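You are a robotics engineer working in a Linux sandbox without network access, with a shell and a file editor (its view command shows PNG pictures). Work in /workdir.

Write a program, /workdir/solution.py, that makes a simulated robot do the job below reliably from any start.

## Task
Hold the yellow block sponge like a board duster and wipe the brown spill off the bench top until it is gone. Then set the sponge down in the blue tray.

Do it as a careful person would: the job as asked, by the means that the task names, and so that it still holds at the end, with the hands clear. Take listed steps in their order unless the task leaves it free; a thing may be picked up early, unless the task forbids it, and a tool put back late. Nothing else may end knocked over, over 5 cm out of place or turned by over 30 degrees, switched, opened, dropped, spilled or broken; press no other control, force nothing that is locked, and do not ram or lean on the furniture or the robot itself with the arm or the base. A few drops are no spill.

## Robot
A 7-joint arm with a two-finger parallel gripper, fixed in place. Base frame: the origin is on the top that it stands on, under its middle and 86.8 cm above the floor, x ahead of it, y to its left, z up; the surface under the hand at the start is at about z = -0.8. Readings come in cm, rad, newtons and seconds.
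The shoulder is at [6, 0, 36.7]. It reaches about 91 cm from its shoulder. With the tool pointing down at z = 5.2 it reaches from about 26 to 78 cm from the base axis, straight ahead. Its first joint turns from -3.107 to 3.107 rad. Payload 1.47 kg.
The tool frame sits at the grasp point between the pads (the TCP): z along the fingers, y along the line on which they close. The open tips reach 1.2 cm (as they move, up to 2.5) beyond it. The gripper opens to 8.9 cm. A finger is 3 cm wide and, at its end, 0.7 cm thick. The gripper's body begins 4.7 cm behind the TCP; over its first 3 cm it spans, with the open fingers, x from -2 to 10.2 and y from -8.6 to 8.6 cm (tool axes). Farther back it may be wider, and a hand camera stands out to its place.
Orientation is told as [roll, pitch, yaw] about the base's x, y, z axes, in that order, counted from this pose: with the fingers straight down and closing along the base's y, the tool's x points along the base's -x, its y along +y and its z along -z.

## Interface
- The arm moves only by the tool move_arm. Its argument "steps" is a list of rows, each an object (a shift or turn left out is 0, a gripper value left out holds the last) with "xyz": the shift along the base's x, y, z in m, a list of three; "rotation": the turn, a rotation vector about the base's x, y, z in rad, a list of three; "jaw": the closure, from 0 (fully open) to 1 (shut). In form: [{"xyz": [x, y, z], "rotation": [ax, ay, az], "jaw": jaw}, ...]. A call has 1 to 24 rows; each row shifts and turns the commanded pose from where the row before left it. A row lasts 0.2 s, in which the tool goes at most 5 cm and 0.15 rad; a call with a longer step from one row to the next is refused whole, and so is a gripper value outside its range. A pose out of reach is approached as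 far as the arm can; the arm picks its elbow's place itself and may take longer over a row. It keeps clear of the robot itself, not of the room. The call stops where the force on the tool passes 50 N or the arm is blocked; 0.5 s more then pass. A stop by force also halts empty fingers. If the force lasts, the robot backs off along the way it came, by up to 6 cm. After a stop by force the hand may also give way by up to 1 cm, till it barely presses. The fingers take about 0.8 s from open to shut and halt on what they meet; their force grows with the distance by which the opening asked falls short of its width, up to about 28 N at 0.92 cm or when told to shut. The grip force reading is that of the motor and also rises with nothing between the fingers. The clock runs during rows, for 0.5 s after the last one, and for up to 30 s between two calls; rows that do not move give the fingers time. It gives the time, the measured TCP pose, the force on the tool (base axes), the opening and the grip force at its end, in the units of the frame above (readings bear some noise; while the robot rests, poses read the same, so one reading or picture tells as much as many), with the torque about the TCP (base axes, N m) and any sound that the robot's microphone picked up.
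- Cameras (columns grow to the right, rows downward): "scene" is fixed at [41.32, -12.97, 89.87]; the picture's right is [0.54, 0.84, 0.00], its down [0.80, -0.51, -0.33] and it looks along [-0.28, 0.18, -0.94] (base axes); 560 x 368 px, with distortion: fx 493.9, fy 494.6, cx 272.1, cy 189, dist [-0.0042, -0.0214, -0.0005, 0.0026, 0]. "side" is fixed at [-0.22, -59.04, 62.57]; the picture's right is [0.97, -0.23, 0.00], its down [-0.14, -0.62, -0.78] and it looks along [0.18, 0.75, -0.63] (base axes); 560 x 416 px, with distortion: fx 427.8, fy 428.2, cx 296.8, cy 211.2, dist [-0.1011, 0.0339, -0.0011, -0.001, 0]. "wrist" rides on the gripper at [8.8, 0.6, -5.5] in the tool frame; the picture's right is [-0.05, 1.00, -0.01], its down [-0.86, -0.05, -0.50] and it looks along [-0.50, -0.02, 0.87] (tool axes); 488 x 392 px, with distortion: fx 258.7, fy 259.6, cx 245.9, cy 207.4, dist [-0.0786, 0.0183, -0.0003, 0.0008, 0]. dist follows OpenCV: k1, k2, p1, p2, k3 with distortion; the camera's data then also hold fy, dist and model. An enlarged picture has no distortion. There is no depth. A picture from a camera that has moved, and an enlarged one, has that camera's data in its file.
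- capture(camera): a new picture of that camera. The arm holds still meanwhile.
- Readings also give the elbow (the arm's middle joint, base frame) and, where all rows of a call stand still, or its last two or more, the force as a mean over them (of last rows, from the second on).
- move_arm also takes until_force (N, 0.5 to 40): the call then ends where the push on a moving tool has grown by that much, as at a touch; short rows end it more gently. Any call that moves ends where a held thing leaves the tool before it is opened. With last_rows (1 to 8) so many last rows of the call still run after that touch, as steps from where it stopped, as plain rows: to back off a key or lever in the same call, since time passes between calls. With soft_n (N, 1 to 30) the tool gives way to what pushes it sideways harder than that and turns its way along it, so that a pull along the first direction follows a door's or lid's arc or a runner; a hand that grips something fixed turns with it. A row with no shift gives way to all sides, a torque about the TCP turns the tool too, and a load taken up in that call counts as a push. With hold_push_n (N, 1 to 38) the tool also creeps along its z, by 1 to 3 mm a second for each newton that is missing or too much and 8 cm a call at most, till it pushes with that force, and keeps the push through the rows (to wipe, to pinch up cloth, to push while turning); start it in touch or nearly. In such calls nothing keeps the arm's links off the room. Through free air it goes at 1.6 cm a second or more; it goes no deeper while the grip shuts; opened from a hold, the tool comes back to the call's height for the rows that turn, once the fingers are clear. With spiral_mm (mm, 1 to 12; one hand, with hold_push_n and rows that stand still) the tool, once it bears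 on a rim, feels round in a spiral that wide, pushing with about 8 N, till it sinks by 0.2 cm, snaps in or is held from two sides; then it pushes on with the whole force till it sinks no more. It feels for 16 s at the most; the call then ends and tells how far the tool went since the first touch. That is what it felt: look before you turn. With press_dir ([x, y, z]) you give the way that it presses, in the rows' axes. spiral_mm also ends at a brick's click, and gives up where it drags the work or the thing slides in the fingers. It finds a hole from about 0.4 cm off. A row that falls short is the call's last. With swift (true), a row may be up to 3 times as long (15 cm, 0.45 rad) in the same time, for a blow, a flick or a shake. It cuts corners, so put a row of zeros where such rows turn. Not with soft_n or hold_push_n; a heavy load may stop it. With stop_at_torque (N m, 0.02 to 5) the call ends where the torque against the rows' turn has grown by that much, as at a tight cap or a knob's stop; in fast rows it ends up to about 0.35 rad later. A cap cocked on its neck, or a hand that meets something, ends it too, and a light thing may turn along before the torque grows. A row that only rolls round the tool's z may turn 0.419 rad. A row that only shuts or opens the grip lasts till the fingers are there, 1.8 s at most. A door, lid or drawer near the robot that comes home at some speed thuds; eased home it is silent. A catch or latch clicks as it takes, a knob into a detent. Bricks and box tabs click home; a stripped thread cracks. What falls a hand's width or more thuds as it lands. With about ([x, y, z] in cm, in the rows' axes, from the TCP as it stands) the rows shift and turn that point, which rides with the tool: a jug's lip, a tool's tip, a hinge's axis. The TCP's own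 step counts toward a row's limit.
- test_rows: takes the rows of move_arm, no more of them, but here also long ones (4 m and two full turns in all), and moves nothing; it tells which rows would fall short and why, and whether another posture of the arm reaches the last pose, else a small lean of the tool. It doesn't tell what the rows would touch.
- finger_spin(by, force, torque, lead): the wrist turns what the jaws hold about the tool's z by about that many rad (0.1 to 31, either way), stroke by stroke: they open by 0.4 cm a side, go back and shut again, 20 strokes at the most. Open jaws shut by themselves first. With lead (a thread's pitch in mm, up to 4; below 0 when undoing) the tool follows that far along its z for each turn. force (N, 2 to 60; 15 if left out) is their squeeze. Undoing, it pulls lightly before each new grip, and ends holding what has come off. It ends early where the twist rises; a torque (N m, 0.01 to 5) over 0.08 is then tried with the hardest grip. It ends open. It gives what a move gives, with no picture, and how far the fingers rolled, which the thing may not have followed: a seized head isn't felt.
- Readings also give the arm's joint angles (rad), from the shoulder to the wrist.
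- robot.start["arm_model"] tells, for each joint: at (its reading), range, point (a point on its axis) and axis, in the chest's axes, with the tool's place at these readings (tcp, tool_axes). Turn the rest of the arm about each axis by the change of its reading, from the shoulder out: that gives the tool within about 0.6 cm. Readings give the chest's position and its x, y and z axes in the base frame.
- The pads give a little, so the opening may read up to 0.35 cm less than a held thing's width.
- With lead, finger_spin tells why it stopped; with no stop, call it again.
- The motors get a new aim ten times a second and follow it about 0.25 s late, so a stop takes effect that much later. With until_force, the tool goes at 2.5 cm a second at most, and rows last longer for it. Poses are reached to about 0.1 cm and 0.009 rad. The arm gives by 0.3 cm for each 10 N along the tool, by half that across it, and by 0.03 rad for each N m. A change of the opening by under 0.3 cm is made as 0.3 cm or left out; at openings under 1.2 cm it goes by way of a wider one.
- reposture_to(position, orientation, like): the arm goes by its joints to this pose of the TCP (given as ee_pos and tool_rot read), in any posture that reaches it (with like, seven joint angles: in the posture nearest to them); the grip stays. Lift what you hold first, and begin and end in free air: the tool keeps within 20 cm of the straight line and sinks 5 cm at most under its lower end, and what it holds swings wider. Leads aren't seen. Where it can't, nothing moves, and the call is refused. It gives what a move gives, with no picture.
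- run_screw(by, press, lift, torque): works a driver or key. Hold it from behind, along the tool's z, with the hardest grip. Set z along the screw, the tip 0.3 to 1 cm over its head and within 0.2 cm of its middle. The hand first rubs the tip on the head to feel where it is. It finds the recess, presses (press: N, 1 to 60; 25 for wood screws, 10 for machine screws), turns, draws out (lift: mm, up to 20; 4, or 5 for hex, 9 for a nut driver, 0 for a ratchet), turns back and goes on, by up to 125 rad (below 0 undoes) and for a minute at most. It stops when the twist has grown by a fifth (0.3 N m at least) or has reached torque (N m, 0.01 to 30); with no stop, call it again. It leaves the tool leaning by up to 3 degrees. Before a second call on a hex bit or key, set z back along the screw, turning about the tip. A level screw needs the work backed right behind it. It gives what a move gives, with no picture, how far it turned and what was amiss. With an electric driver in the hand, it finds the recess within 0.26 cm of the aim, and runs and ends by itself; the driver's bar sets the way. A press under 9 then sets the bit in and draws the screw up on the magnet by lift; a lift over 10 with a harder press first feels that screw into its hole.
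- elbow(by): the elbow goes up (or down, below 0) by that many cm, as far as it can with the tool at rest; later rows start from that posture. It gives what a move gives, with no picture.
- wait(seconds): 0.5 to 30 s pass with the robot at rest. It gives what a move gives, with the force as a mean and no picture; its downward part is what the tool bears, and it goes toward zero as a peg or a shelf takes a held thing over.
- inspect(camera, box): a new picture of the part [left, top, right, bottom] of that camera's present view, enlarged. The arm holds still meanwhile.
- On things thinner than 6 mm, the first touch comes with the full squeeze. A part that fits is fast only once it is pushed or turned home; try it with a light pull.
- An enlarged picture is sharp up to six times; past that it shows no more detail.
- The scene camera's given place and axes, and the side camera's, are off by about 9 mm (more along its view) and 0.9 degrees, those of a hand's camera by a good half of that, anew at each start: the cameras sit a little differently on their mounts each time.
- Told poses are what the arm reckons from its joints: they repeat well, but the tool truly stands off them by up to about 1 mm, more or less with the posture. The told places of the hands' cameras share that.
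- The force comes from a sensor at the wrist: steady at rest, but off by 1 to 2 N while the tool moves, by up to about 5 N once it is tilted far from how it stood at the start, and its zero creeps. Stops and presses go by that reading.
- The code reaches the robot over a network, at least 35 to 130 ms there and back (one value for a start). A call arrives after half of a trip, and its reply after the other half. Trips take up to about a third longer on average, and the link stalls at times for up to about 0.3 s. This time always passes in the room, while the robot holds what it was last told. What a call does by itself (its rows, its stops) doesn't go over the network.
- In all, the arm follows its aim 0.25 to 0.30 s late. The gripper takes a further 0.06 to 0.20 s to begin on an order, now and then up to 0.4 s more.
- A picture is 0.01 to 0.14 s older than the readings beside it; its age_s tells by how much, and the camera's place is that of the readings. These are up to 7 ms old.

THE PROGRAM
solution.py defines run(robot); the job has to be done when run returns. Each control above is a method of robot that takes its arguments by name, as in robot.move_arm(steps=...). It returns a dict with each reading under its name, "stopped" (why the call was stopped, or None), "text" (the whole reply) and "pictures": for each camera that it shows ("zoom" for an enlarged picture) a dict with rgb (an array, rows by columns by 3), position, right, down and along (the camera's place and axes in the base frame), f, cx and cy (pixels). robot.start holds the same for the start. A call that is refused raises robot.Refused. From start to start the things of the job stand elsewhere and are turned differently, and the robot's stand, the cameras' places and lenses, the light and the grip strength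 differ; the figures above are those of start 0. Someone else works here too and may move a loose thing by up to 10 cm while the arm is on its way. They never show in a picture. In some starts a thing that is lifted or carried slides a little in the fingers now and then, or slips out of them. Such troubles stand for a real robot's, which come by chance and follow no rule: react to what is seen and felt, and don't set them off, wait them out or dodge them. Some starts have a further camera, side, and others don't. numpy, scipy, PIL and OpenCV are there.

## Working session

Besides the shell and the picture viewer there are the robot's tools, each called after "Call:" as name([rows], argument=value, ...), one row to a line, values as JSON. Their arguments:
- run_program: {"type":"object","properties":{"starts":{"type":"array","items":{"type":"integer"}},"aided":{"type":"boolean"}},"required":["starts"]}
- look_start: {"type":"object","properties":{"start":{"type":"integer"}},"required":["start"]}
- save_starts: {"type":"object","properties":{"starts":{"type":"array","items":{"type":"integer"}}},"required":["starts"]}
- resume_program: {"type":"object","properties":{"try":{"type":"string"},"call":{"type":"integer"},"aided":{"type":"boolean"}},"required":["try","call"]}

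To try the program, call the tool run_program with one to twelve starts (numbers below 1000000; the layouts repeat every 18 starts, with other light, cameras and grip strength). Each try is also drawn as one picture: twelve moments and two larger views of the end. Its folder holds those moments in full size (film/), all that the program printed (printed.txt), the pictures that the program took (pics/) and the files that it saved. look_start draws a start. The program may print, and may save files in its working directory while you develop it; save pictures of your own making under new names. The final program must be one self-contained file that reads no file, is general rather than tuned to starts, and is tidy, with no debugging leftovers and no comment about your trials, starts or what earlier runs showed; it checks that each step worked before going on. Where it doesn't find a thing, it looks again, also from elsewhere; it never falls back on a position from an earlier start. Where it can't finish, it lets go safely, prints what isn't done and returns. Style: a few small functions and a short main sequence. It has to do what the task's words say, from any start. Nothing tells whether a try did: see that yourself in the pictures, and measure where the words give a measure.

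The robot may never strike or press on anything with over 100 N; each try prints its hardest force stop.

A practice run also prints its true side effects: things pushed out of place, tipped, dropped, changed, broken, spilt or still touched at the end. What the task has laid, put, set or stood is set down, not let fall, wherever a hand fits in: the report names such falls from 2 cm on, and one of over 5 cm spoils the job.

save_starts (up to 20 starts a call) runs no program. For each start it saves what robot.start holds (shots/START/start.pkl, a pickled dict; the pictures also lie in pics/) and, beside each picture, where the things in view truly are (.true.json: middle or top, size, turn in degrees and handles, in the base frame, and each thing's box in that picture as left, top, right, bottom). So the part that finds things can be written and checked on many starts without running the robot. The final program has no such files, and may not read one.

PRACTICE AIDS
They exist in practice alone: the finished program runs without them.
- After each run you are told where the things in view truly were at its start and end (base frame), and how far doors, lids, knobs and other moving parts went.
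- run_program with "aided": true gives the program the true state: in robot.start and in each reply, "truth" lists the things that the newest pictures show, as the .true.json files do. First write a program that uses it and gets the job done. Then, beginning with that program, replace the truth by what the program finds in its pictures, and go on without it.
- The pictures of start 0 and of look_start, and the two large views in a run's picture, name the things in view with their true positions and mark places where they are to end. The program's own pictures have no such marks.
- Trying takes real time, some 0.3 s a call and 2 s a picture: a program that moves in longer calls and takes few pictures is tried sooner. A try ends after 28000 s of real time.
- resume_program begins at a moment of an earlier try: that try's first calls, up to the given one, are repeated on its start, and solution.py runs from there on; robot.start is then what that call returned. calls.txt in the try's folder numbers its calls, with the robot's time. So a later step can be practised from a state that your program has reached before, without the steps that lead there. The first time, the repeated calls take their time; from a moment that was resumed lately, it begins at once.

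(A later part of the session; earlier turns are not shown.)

View /workdir/pics/m_scene0.png

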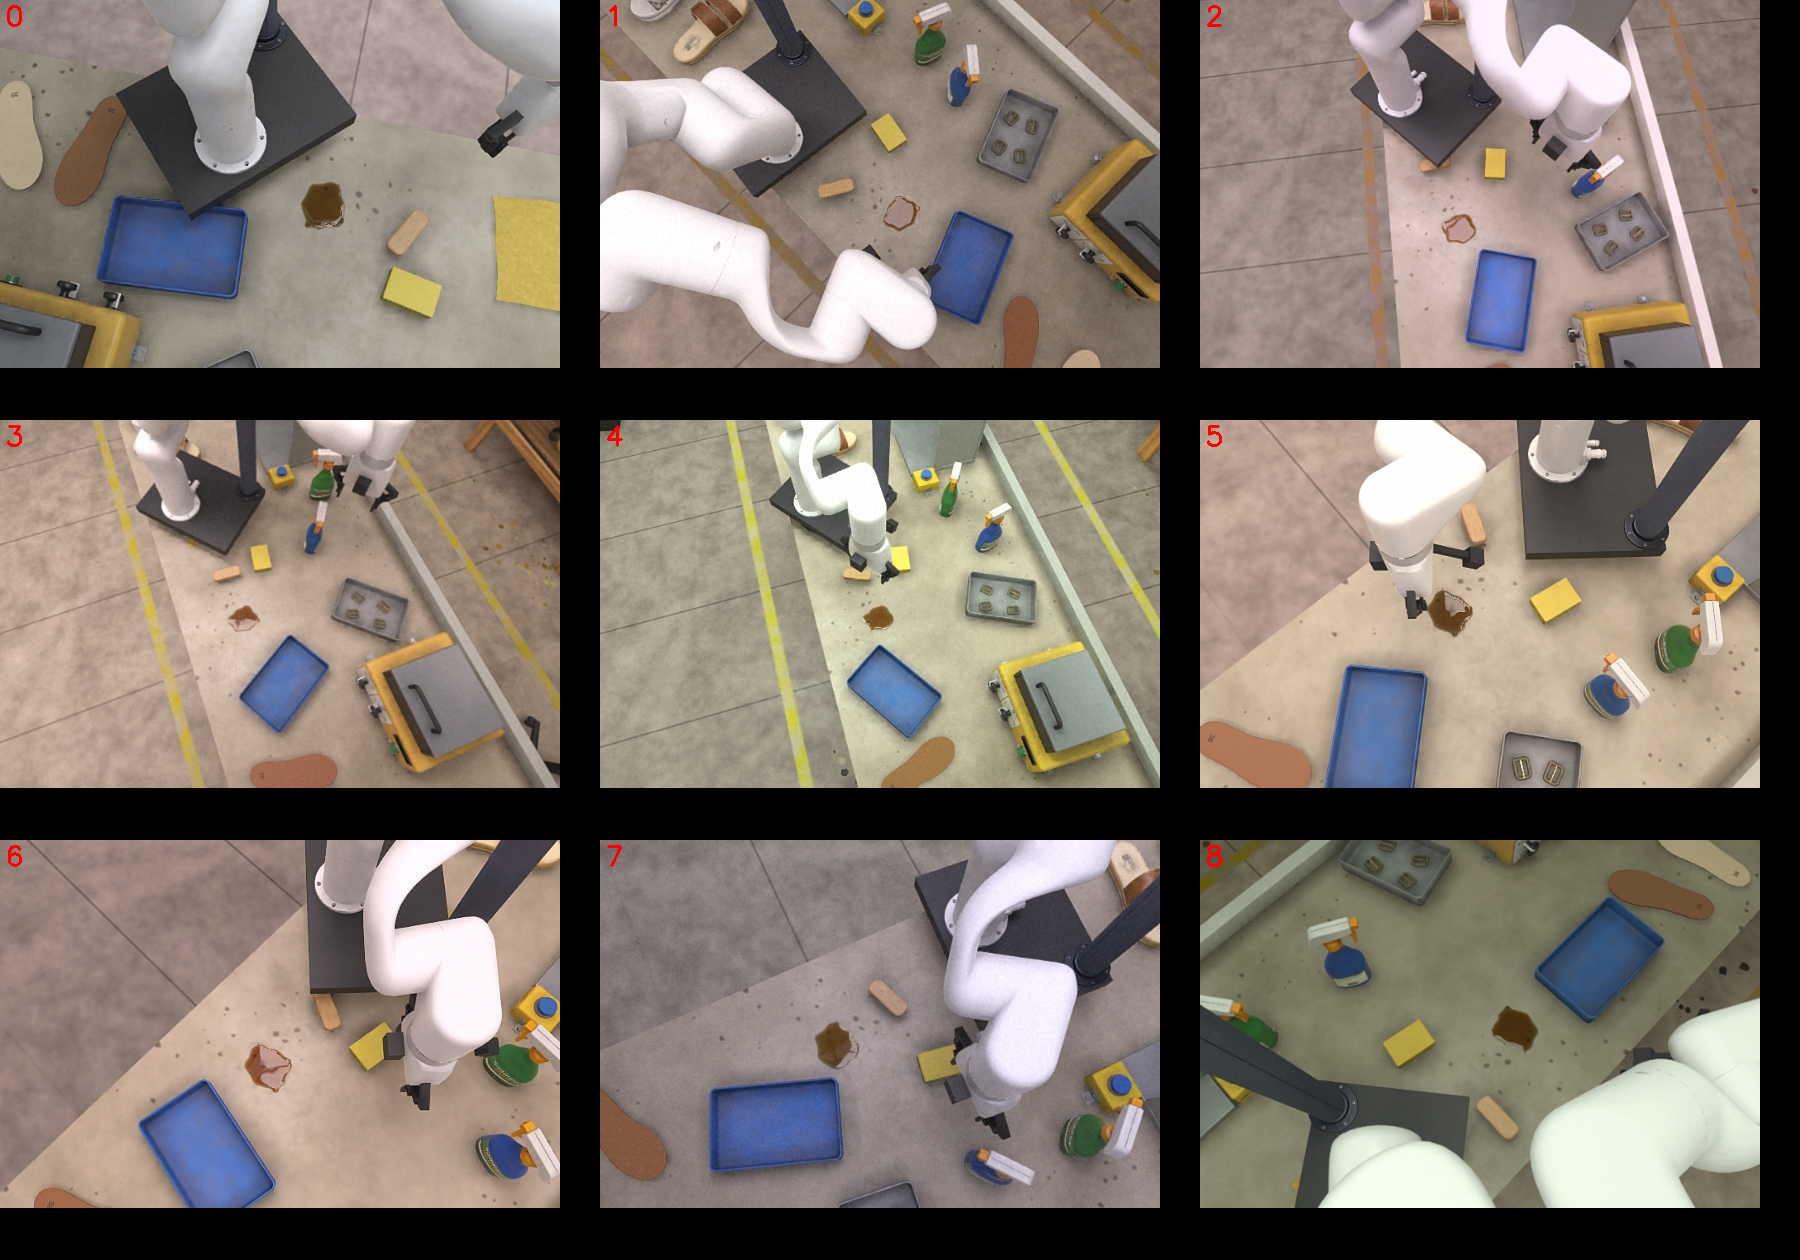

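View /workdir/pics/m_scene1.png

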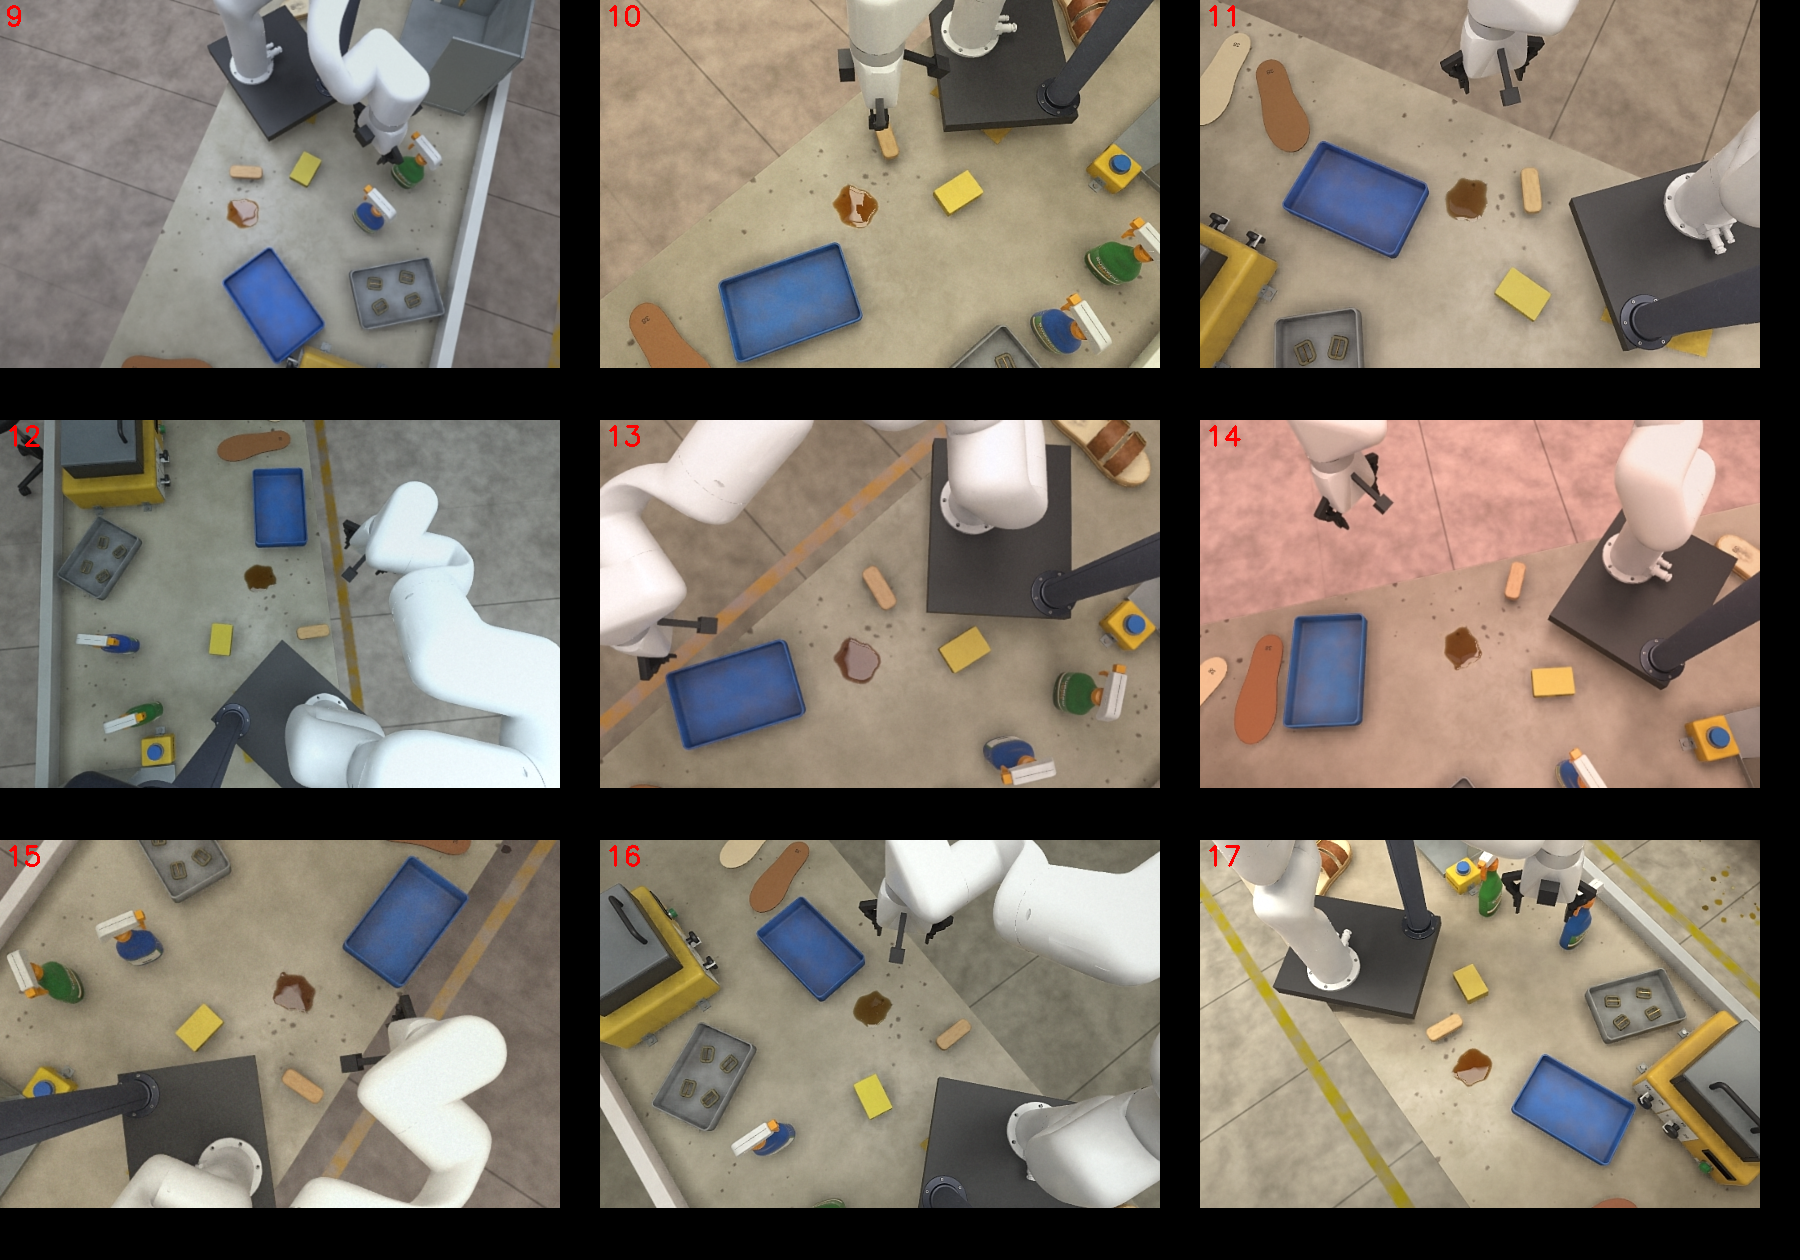

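View /workdir/pics/m_side0.png

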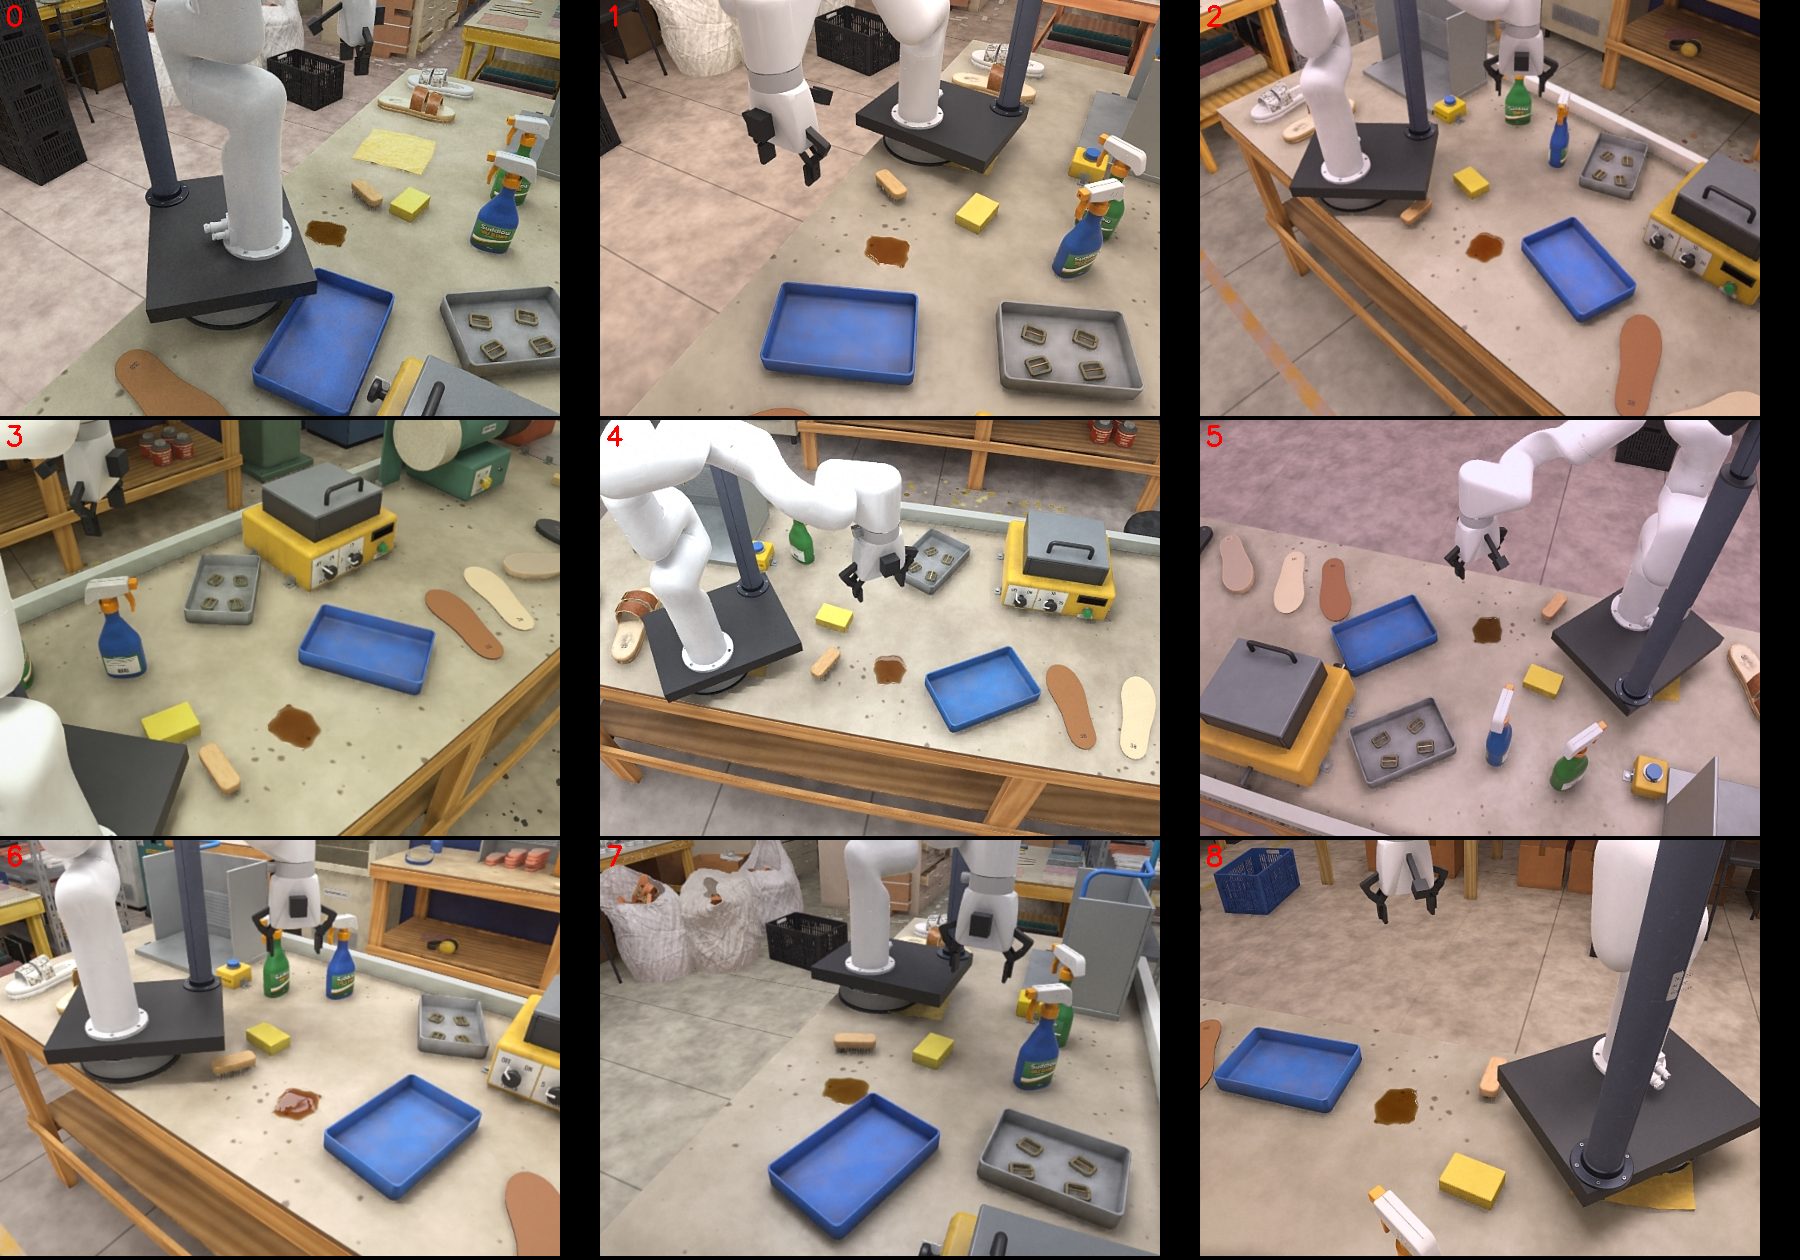

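View /workdir/pics/m_side1.png

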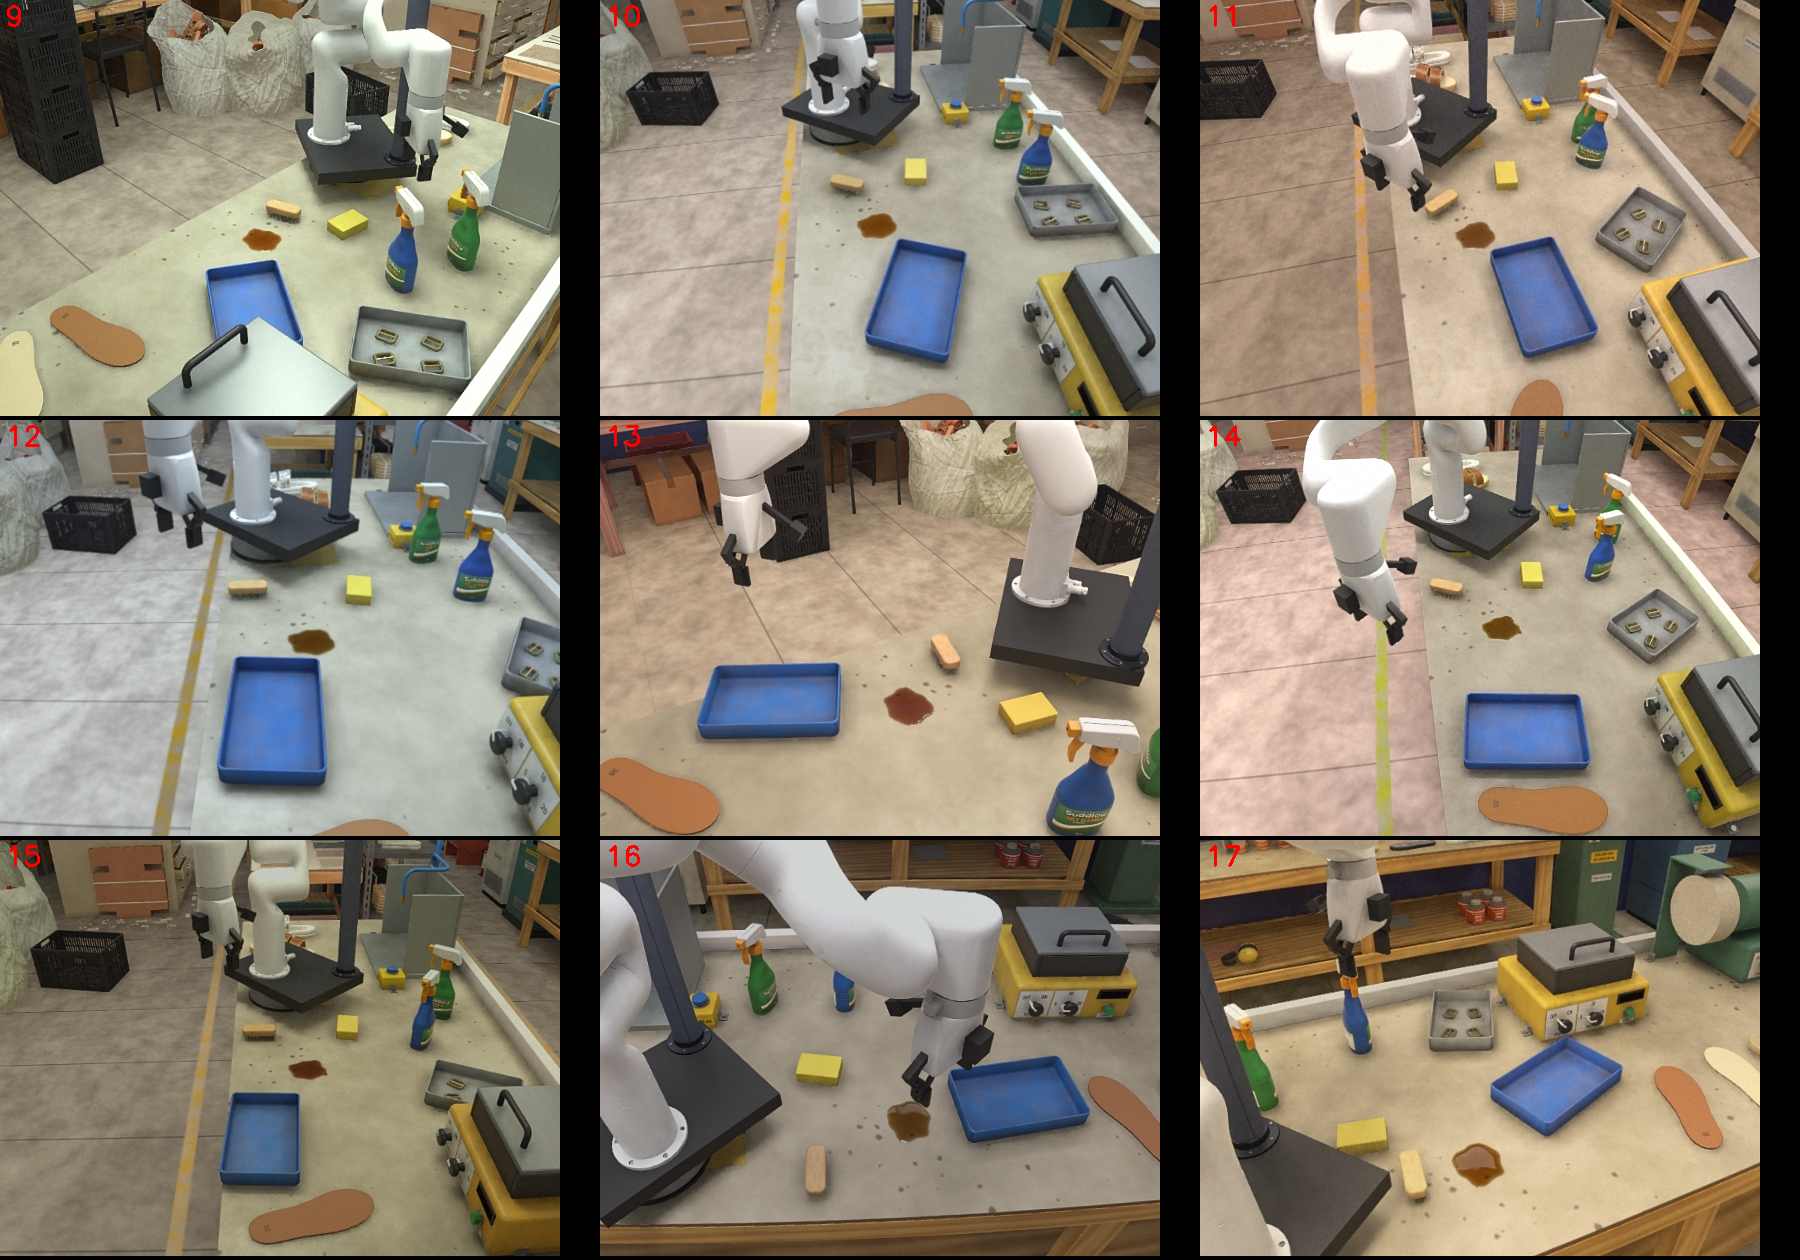

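View /workdir/pics/m_wrist0.png

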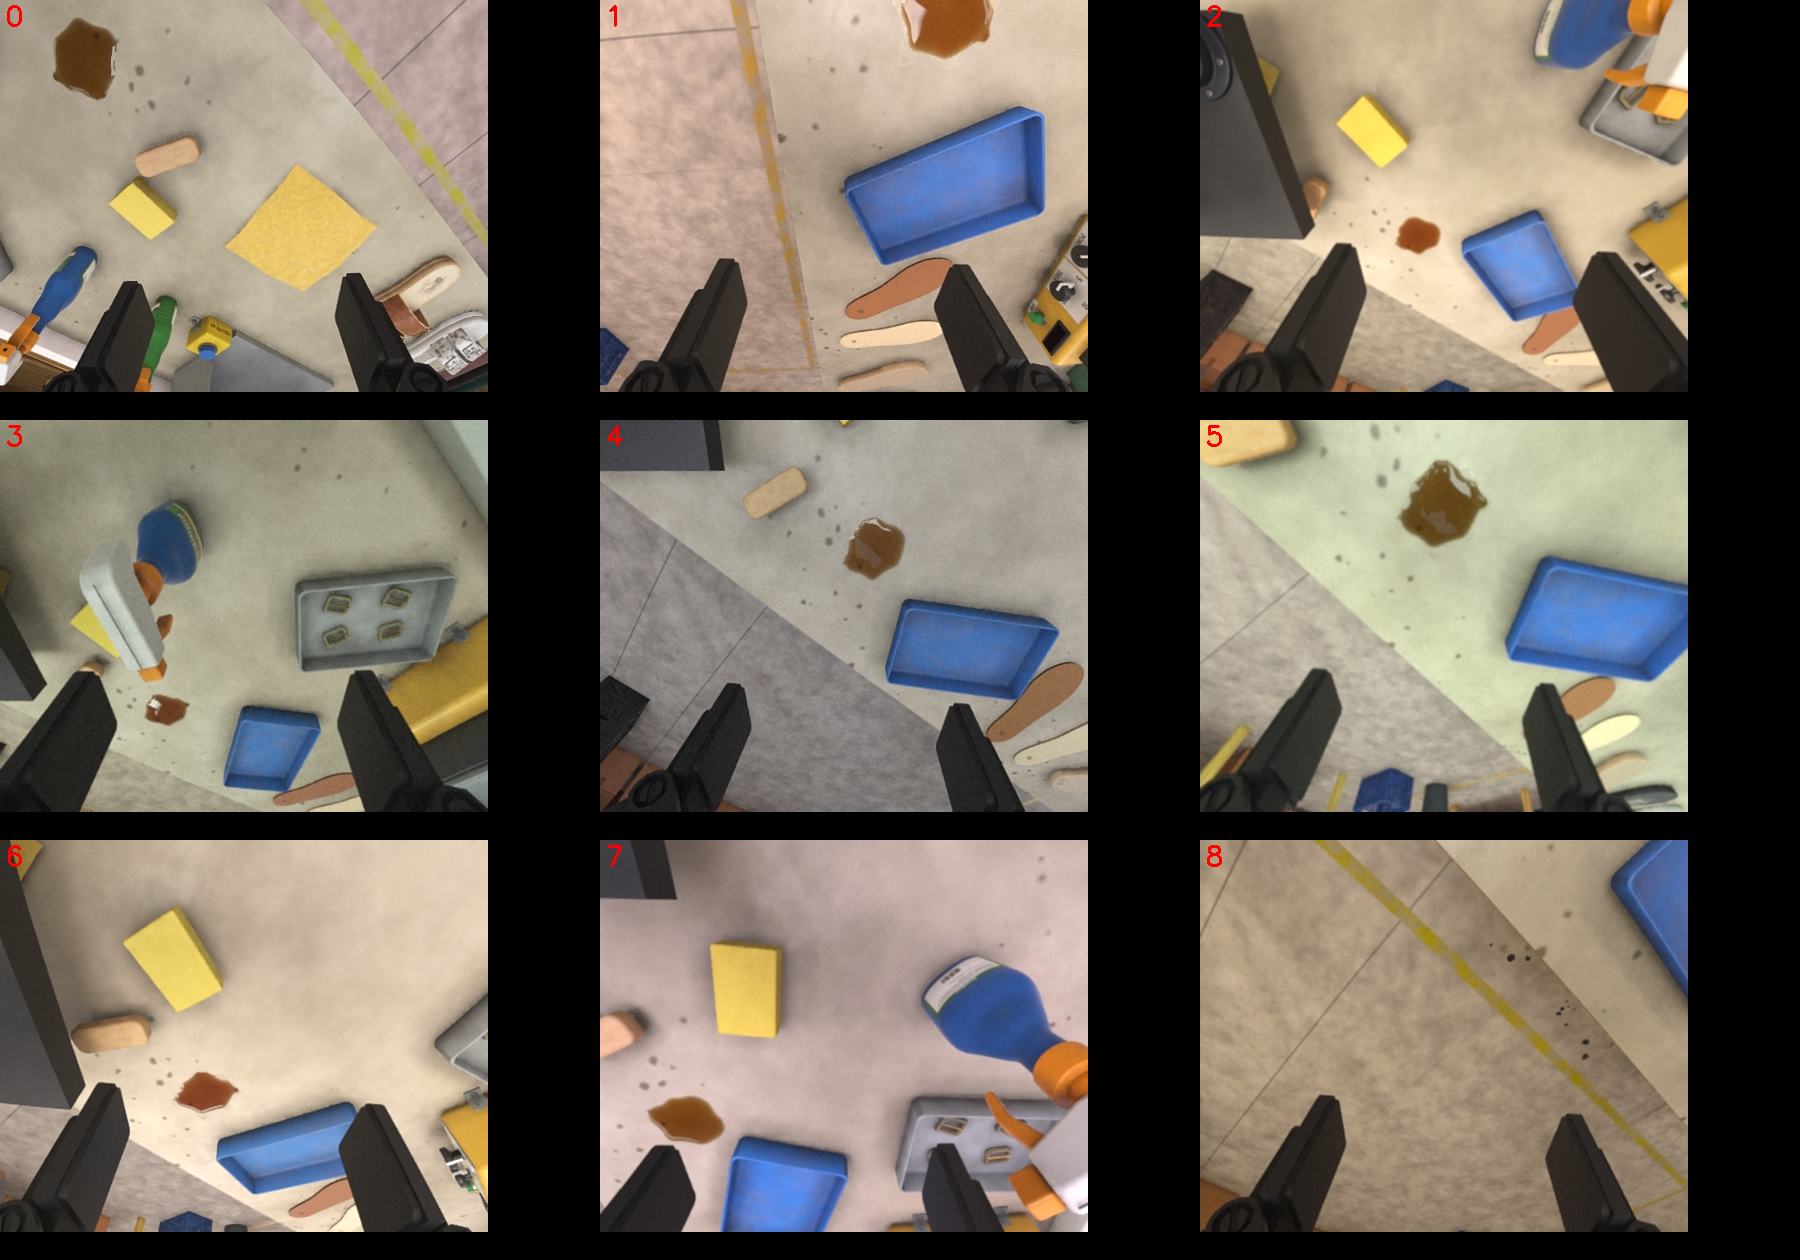

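```bash
cd /workdir; cat > util.py <<'E'
import pickle, json, glob, numpy as np, cv2
def load(s): return pickle.load(open(f'shots/{s}/start.pkl','rb'))
def truth(s):
    T={}
    for f in glob.glob(f'shots/{s}/pics/*.true.json'):
        for t in json.load(open(f))['things']: T[t['name']]=t
    return T
def proj(p,P):
    R=np.array([p['right'],p['down'],p['along']],float)
    c=(np.asarray(P,float)-p['position'])@R.T
    z=np.where(c[...,2]>1,c[...,2],np.nan)
    x,y=c[...,0]/z,c[...,1]/z
    k1,k2,p1,p2,k3=p.get('dist',[0]*5)
    r=x*x+y*y; r=np.where(r<2.2,r,np.nan); g=1+k1*r+k2*r*r+k3*r**3
    return np.stack([p['cx']+p['f']*(x*g+2*p1*x*y+p2*(r+2*x*x)),p['cy']+p.get('fy',p['f'])*(y*g+p1*(r+2*y*y)+2*p2*x*y)],-1)
def ortho(p,z,x0=-30,x1=80,y0=-40,y1=80,res=.25):
    X,Y=np.meshgrid(np.arange(x0,x1,res),np.arange(y1,y0,-res))
    uv=np.nan_to_num(proj(p,np.stack([X,Y,X*0+z],-1)),nan=-9).astype(np.float32)
    return cv2.remap(p['rgb'],uv[...,0],uv[...,1],cv2.INTER_LINEAR)
E
python3 -c "
from util import *
for s in range(18):
    T=truth(s); d=load(s)
    sp=T['cleaning sponge']; c=np.array(sp['corners']); e=c[1]-c[0]
    tr=T.get('strap tray',{})
    print(s,'sp',sp['centre'],sp['top_z'],np.linalg.norm(e).round(1),np.linalg.norm(c[2]-c[1]).round(1),np.degrees(np.arctan2(e[1],e[0])).round(),'tray',tr.get('centre'),tr.get('size'),tr.get('yaw'),'br',T['suede brush']['centre'], d['joint angles'])
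print(truth(0)); print(set(k for s in range(18) for k in truth(s)))
ims=[]
for s in [0,5,13,14,11,17]:
    d=load(s)
    o=ortho(d['pictures']['scene'],10,-30,30,-30,30,.125)
    for k in range(0,480,80): o[k,:]=(255,0,0); o[:,k]=(255,0,0)
    ims.append(o)
cv2.imwrite('pics/plate.png',np.vstack([np.hstack(ims[:3]),np.hstack(ims[3:])])[...,::-1])
"
```

```text
0 sp [44.2, 13.2, 0.7] 2.2 8.8 5.8 -145.0 tray None None None br [35.3, 19.1, 0.9] [0.714, -0.175, 0.11, 2.313, 0.023, 1.002, -2.332]
1 sp [19.9, 24.0, 0.9] 2.3 8.7 5.7 -4.0 tray [60.1, 17.6, 1.4] [25.0, 16.0, 4.0] 118.0 br [23.1, 3.6, 1.1] [-1.37, 0.574, 1.541, 2.169, -0.672, 1.061, -2.606]
2 sp [0.4, 31.7, 0.9] 2.3 8.7 5.8 39.0 tray [28.8, 58.4, 1.4] [25.0, 16.0, 4.0] 32.0 br [12.4, 18.5, 1.1] [1.604, -0.04, 0.136, 2.18, 0.007, 1.002, -1.403]Traceback (most recent call last):
  File "<string>", line 7, in <module>
    print(s,'sp',sp['centre'],sp['top_z'],np.linalg.norm(e).round(1),np.linalg.norm(c[2]-c[1]).round(1),np.degrees(np.arctan2(e[1],e[0])).round(),'tray',tr.get('centre'),tr.get('size'),tr.get('yaw'),'br',T['suede brush']['centre'], d['joint angles'])
                                                                                                                                                                                                            ~^^^^^^^^^^^^^^^
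KeyError: 'suede brush'
```

View /workdir/pics/plate.png

```text
The path /workdir/pics/plate.png does not exist. Please provide a valid path.
```

```bash
cd /workdir; python3 -c "
from util import *
for s in range(18):
    T=truth(s); d=load(s)
    sp=T['cleaning sponge']; c=np.array(sp['corners']); e=c[1]-c[0]
    tr=T.get('strap tray',{})
    print(s,'sp',sp['centre'],sp['top_z'],np.linalg.norm(e).round(1),np.linalg.norm(c[2]-c[1]).round(1),np.degrees(np.arctan2(e[1],e[0])).round(),'tray',tr.get('centre'),tr.get('yaw'),'br',T.get('suede brush',{}).get('centre'), d['joint angles'])
print(truth(0)); print(set(k for s in range(18) for k in truth(s)))
ims=[]
for s in [0,5,13,14,11,17]:
    d=load(s)
    o=ortho(d['pictures']['scene'],10,-30,30,-30,30,.125)
    for k in range(0,480,80): o[k,:]=(255,0,0); o[:,k]=(255,0,0)
    ims.append(o)
cv2.imwrite('pics/plate.png',np.vstack([np.hstack(ims[:3]),np.hstack(ims[3:])])[...,::-1])
"
```

```text
0 sp [44.2, 13.2, 0.7] 2.2 8.8 5.8 -145.0 tray None None br [35.3, 19.1, 0.9] [0.714, -0.175, 0.11, 2.313, 0.023, 1.002, -2.332]
1 sp [19.9, 24.0, 0.9] 2.3 8.7 5.7 -4.0 tray [60.1, 17.6, 1.4] 118.0 br [23.1, 3.6, 1.1] [-1.37, 0.574, 1.541, 2.169, -0.672, 1.061, -2.606]
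2 sp [0.4, 31.7, 0.9] 2.3 8.7 5.8 39.0 tray [28.8, 58.4, 1.4] 32.0 br [12.4, 18.5, 1.1] [1.604, -0.04, 0.136, 2.18, 0.007, 1.002, -1.403]
3 sp [6.8, 30.8, 1.3] 2.7 8.8 5.7 39.0 tray None None br None [1.747, 0.229, 0.108, 1.812, -0.028, 1.103, -1.276]
4 sp [3.1, 34.6, 1.1] 2.6 8.8 5.8 41.0 tray [41.0, 58.0, 1.6] -95.0 br [16.5, 26.2, 1.3] [1.004, -0.164, 0.113, 2.232, 0.021, 1.072, -2.037]
5 sp [7.5, 28.6, 0.8] 2.3 8.8 5.8 29.0 tray [43.4, 54.4, 1.3] -97.0 br [24.0, 10.9, 1.0] [0.738, -0.044, 0.108, 2.393, 0.005, 0.794, -2.302]
6 sp [0.8, 31.2, 0.5] 2.0 8.8 5.8 34.0 tray [34.4, 51.7, 1.0] -57.0 br [10.4, 23.0, 0.7] [1.623, -0.117, 0.127, 2.524, 0.021, 0.735, -1.408]
7 sp [22.0, 23.7, 0.7] 2.1 8.7 5.7 -5.0 tray [57.1, 23.4, 1.2] -16.0 br [27.3, 6.9, 0.9] [0.981, -0.208, 0.098, 2.592, 0.03, 0.756, -2.086]
8 sp [0.2, 32.3, 1.0] 2.5 8.8 5.7 41.0 tray [38.0, 55.3, 1.5] -128.0 br [19.3, 19.4, 1.2] [0.161, 0.141, 0.415, 2.114, -0.073, 0.897, -2.524]
9 sp [8.3, 32.7, 1.2] 2.6 8.7 5.8 28.0 tray None None br [23.6, 24.3, 1.3] [1.698, -0.002, 0.117, 2.386, 0.0, 0.759, -1.326]
10 sp [11.2, 33.3, 0.5] 2.0 8.7 5.8 28.0 tray [47.2, 53.1, 1.0] -165.0 br [25.6, 19.8, 0.7] [0.744, -0.435, 0.08, 2.599, 0.037, 0.976, -2.347]
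11 sp [0.8, 34.4, 0.8] 2.3 8.7 5.8 39.0 tray [28.0, 60.7, 1.3] 50.0 br [19.9, 26.5, 1.0] [0.696, 0.028, 0.108, 2.367, -0.003, 0.747, -2.335]
12 sp [2.7, 34.9, 0.5] 2.0 8.8 5.7 38.0 tray [45.1, 49.8, 1.0] 44.0 br [22.4, 16.4, 0.7] [0.532, -0.079, -0.014, 2.435, -0.002, 0.784, -2.623]
13 sp [5.0, 28.2, 1.1] 2.6 8.8 5.7 35.0 tray [51.0, 39.5, 1.6] -160.0 br [23.1, 16.4, 1.3] [0.056, 0.55, 0.525, 1.667, -0.314, 1.009, -2.454]
14 sp [5.6, 31.5, 1.2] 2.7 8.8 5.8 38.0 tray [48.8, 57.7, 1.7] -53.0 br [25.8, 15.8, 1.4] [0.11, 0.543, 0.471, 1.672, -0.281, 0.995, -2.461]
15 sp [2.4, 29.3, 0.9] 2.4 8.8 5.8 39.0 tray [50.0, 45.9, 1.4] 45.0 br [22.8, 13.7, 1.1] [1.031, -0.37, -0.478, 2.447, -0.195, 1.035, -2.459]
16 sp [7.7, 35.3, 0.8] 2.2 8.8 5.8 37.0 tray [41.9, 58.3, 1.2] -125.0 br [25.9, 18.9, 0.9] [0.691, 0.113, 0.12, 2.143, -0.017, 0.885, -2.318]
17 sp [-0.9, 32.0, 1.1] 2.5 8.7 5.8 39.0 tray None None br [12.7, 28.4, 1.3] [1.721, 0.042, 0.103, 2.061, -0.005, 1.038, -1.314]
{'cleaning sponge': {'name': 'cleaning sponge', 'centre': [44.2, 13.2, 0.7], 'corners': [[46.1, 18.1, 0.8], [38.9, 13.1, 0.8], [42.2, 8.3, 0.8], [49.4, 13.3, 0.8]], 'top_z': 2.2, 'box': [380, 266, 442, 319]}, 'blue strap tray': {'name': 'blue strap tray', 'top': [14.6, -18.0, -0.4], 'size': [23.0, 14.0], 'yaw': 51.0}, 'suede brush': {'name': 'suede brush', 'centre': [35.3, 19.1, 0.9], 'size': [9.5, 3.6, 3.4], 'yaw': -74.0, 'tilt': 0, 'foot_top_z': [-0.8, 2.6], 'box': [386, 210, 430, 256]}, 'polishing cloth': {'name': 'polishing cloth', 'centre': [52.3, 39.4, -0.7], 'corners': [[65.9, 40.8, -0.7], [50.6, 53.2, -0.7], [38.1, 37.8, -0.7], [53.4, 25.4, -0.6]], 'top_z': -0.5, 'own_corners': [[38.1, 37.8, -0.7], [53.4, 25.4, -0.6], [65.9, 40.8, -0.7], [50.6, 53.2, -0.7]], 'lies_open': 1.0, 'box': [492, 196, 564, 312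]}, 'cleaner spray trigger': {'name': 'cleaner spray trigger', 'centre': [52.8, -0.4, 17.2], 'handles': [[52.2, 0.0, 16.7]], 'moves': 'turns', 'axis': [-0.59, -0.8, 0.0], 'pivot': [53.1, -0.6, 19.5], 'now': -0.0, 'shut_open': [0.0, 20.0]}, 'proofer spray trigger': {'name': 'proofer spray trigger', 'centre': [66.3, 12.4, 17.2], 'handles': [[65.7, 12.7, 16.7]], 'moves': 'turns', 'axis': [-0.4, -0.92, 0.0], 'pivot': [66.7, 12.2, 19.5], 'now': -0.0, 'shut_open': [0.0, 20.0]}}
{'dull buckle tray', 'buckle finisher power switch', 'strap tray', 'suede brush', 'cleaning sponge', 'polishing cloth', 'dull buckle', 'proofer spray', 'cleaner spray', 'insole', 'cleaner spray trigger', 'blue strap tray', 'proofer spray trigger', 'blow station valve button'}
```

View /workdir/pics/plate.png

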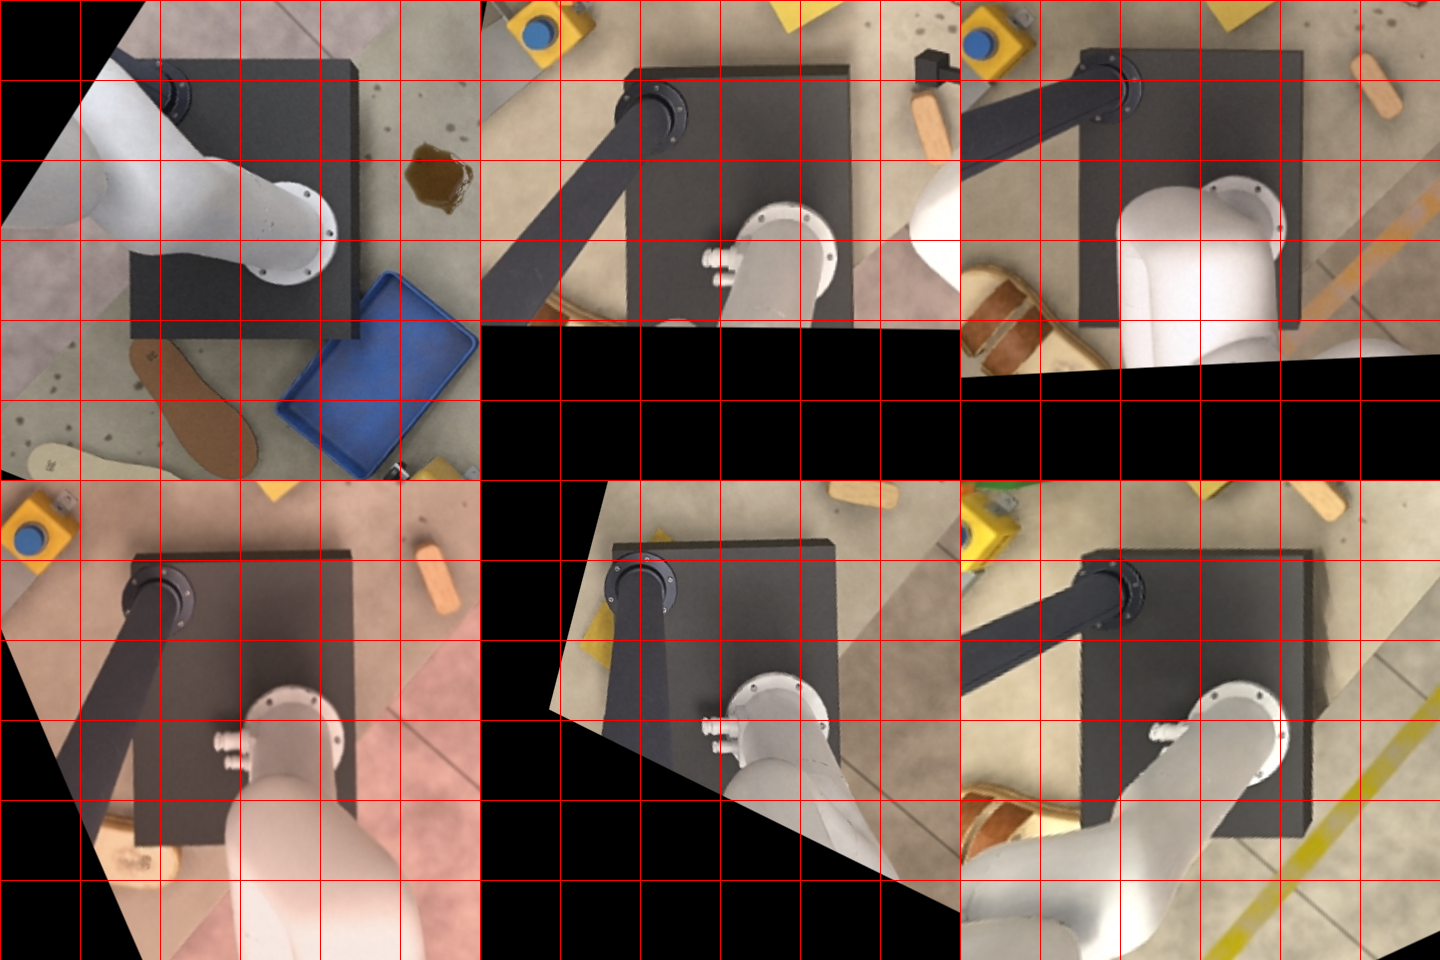

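```bash
cd /workdir; cat > lib0.py <<'E'
import numpy as np, cv2, pickle
from scipy.spatial.transform import Rotation as Rot
AXIS=np.array([6.,0])
def wrap(a): return (a+np.pi)%(2*np.pi)-np.pi
def az(p): return np.arctan2(p[1]-AXIS[1],p[0]-AXIS[0])
class Arm:
    def __init__(s,robot): s.r=robot; s.st=robot.start; s.n=0
    @property
    def pos(s): return np.array(s.st['ee_pos'])
    @property
    def head(s): return wrap(s.st['tool_rot'][2]+np.pi)
    def rows(s,rows,**k):
        for i in range(0,len(rows),24):
            s.st=s.r.move_arm(steps=rows[i:i+24],**k)
            print({a:s.st[a] for a in ['clock','ee_pos','tool_rot','force','torque','opening','gripper_force','stopped']}, list(s.st.get('pictures',{})))
            if s.st['stopped']: break
        return s.st
    def plan(s,p,h,step=4):
        p0=s.pos; p=np.array(p,float); h0=s.head
        turn=wrap(h-az(p))-wrap(h0-az(p0))+wrap(az(p)-az(p0))
        n=int(max(np.linalg.norm(p-p0)/step,abs(turn)/.14))+1
        r=s.st['tool_rot']
        lev=(Rot.from_euler('z',r[2])*Rot.from_euler('xyz',r).inv()).as_rotvec()
        return [dict(xyz=((p-p0)/n/100).tolist(),rotation=(np.array([0,0,turn/n])+(lev if i==0 else 0)).tolist()) for i in range(n)]
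    def go(s,p,h,step=4,**k): return s.rows(s.plan(p,h,step),**k)
    def cap(s,cam):
        r=s.r.capture(camera=cam); s.n+=1
        pickle.dump(r,open(f'cap{s.n:02d}_{cam}.pkl','wb'))
        for t in r.get('truth',[]):
            if 'sponge' in t['name']: print('   ',s.n,t)
        return r
def ground(p,uv,z):
    K=np.array([[p['f'],0,p['cx']],[0,p.get('fy',p['f']),p['cy']],[0,0,1]])
    n=cv2.undistortPoints(np.array(uv,float).reshape(-1,1,2),K,np.array(p.get('dist',[0]*5),float)).reshape(-1,2)
    d=n[:,:1]*p['right']+n[:,1:]*p['down']+p['along']
    return (p['position']+d*((z-p['position'][2])/d[:,2:]))[:,:2]
E
cat lib0.py > solution.py; cat >> solution.py <<'E'
def run(robot):
    a=Arm(robot)
    print(robot.start['truth'])
    T={t['name']:t for t in robot.start['truth']}
    sp=T['cleaning sponge']; c=np.array(sp['corners']); e=c[1]-c[0]; h=np.arctan2(e[1],e[0]); xy=np.array(sp['centre'][:2])
    if abs(wrap(h-az(xy)))>np.pi/2: h=wrap(h+np.pi)
    spill=ground(robot.start['pictures']['scene'],[[263,228]],-.3)[0]; print(spill)
    a.go([*a.pos[:2],30],a.head)
    a.go([*spill-8*np.array([np.cos(h),np.sin(h)]),20],h); a.cap('wrist')
    a.go([*xy,14],h); a.cap('wrist')
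    a.go([*xy,5],h); a.cap('wrist')
    r=robot.test_rows(steps=[dict(xyz=[0,-.03,0])]*5); print(r)
    a.go([*xy,2.5],h)
    r=a.go([*xy,-1],h,step=.2,until_force=3); print(r['text'])
    bz=a.pos[2]-1.2; print('bench',bz)
    a.go([*xy,bz+3.1],h); a.cap('wrist')
    for j in [.3,.36,.42,.48,.54]:
        a.rows([dict(jaw=j),{},{}])
    a.cap('wrist')
    a.go([*xy,bz+9],h); a.cap('wrist');a.cap('side')
    u=np.array([np.cos(h),np.sin(h)]); v=np.array([-u[1],u[0]])
    a.go([*spill-6*u,bz+12],h); a.cap('wrist')
    a.go([*spill+9*v,bz+5],h)
    r=a.go([*spill+9*v,bz+2],h,step=.2,until_force=3); print(r['text'])
    r=a.rows([{}]*5,hold_push_n=5); print(r['text']); a.cap('wrist')
    r=a.go([*spill-7*v,a.pos[2]],h,step=1,hold_push_n=5); print(r['text']); a.cap('wrist')
    a.go([*a.pos[:2],bz+12],h)
    a.go([*spill-6*u,bz+12],h); a.cap('wrist'); a.cap('side')
E
```

```text
(no output)
```

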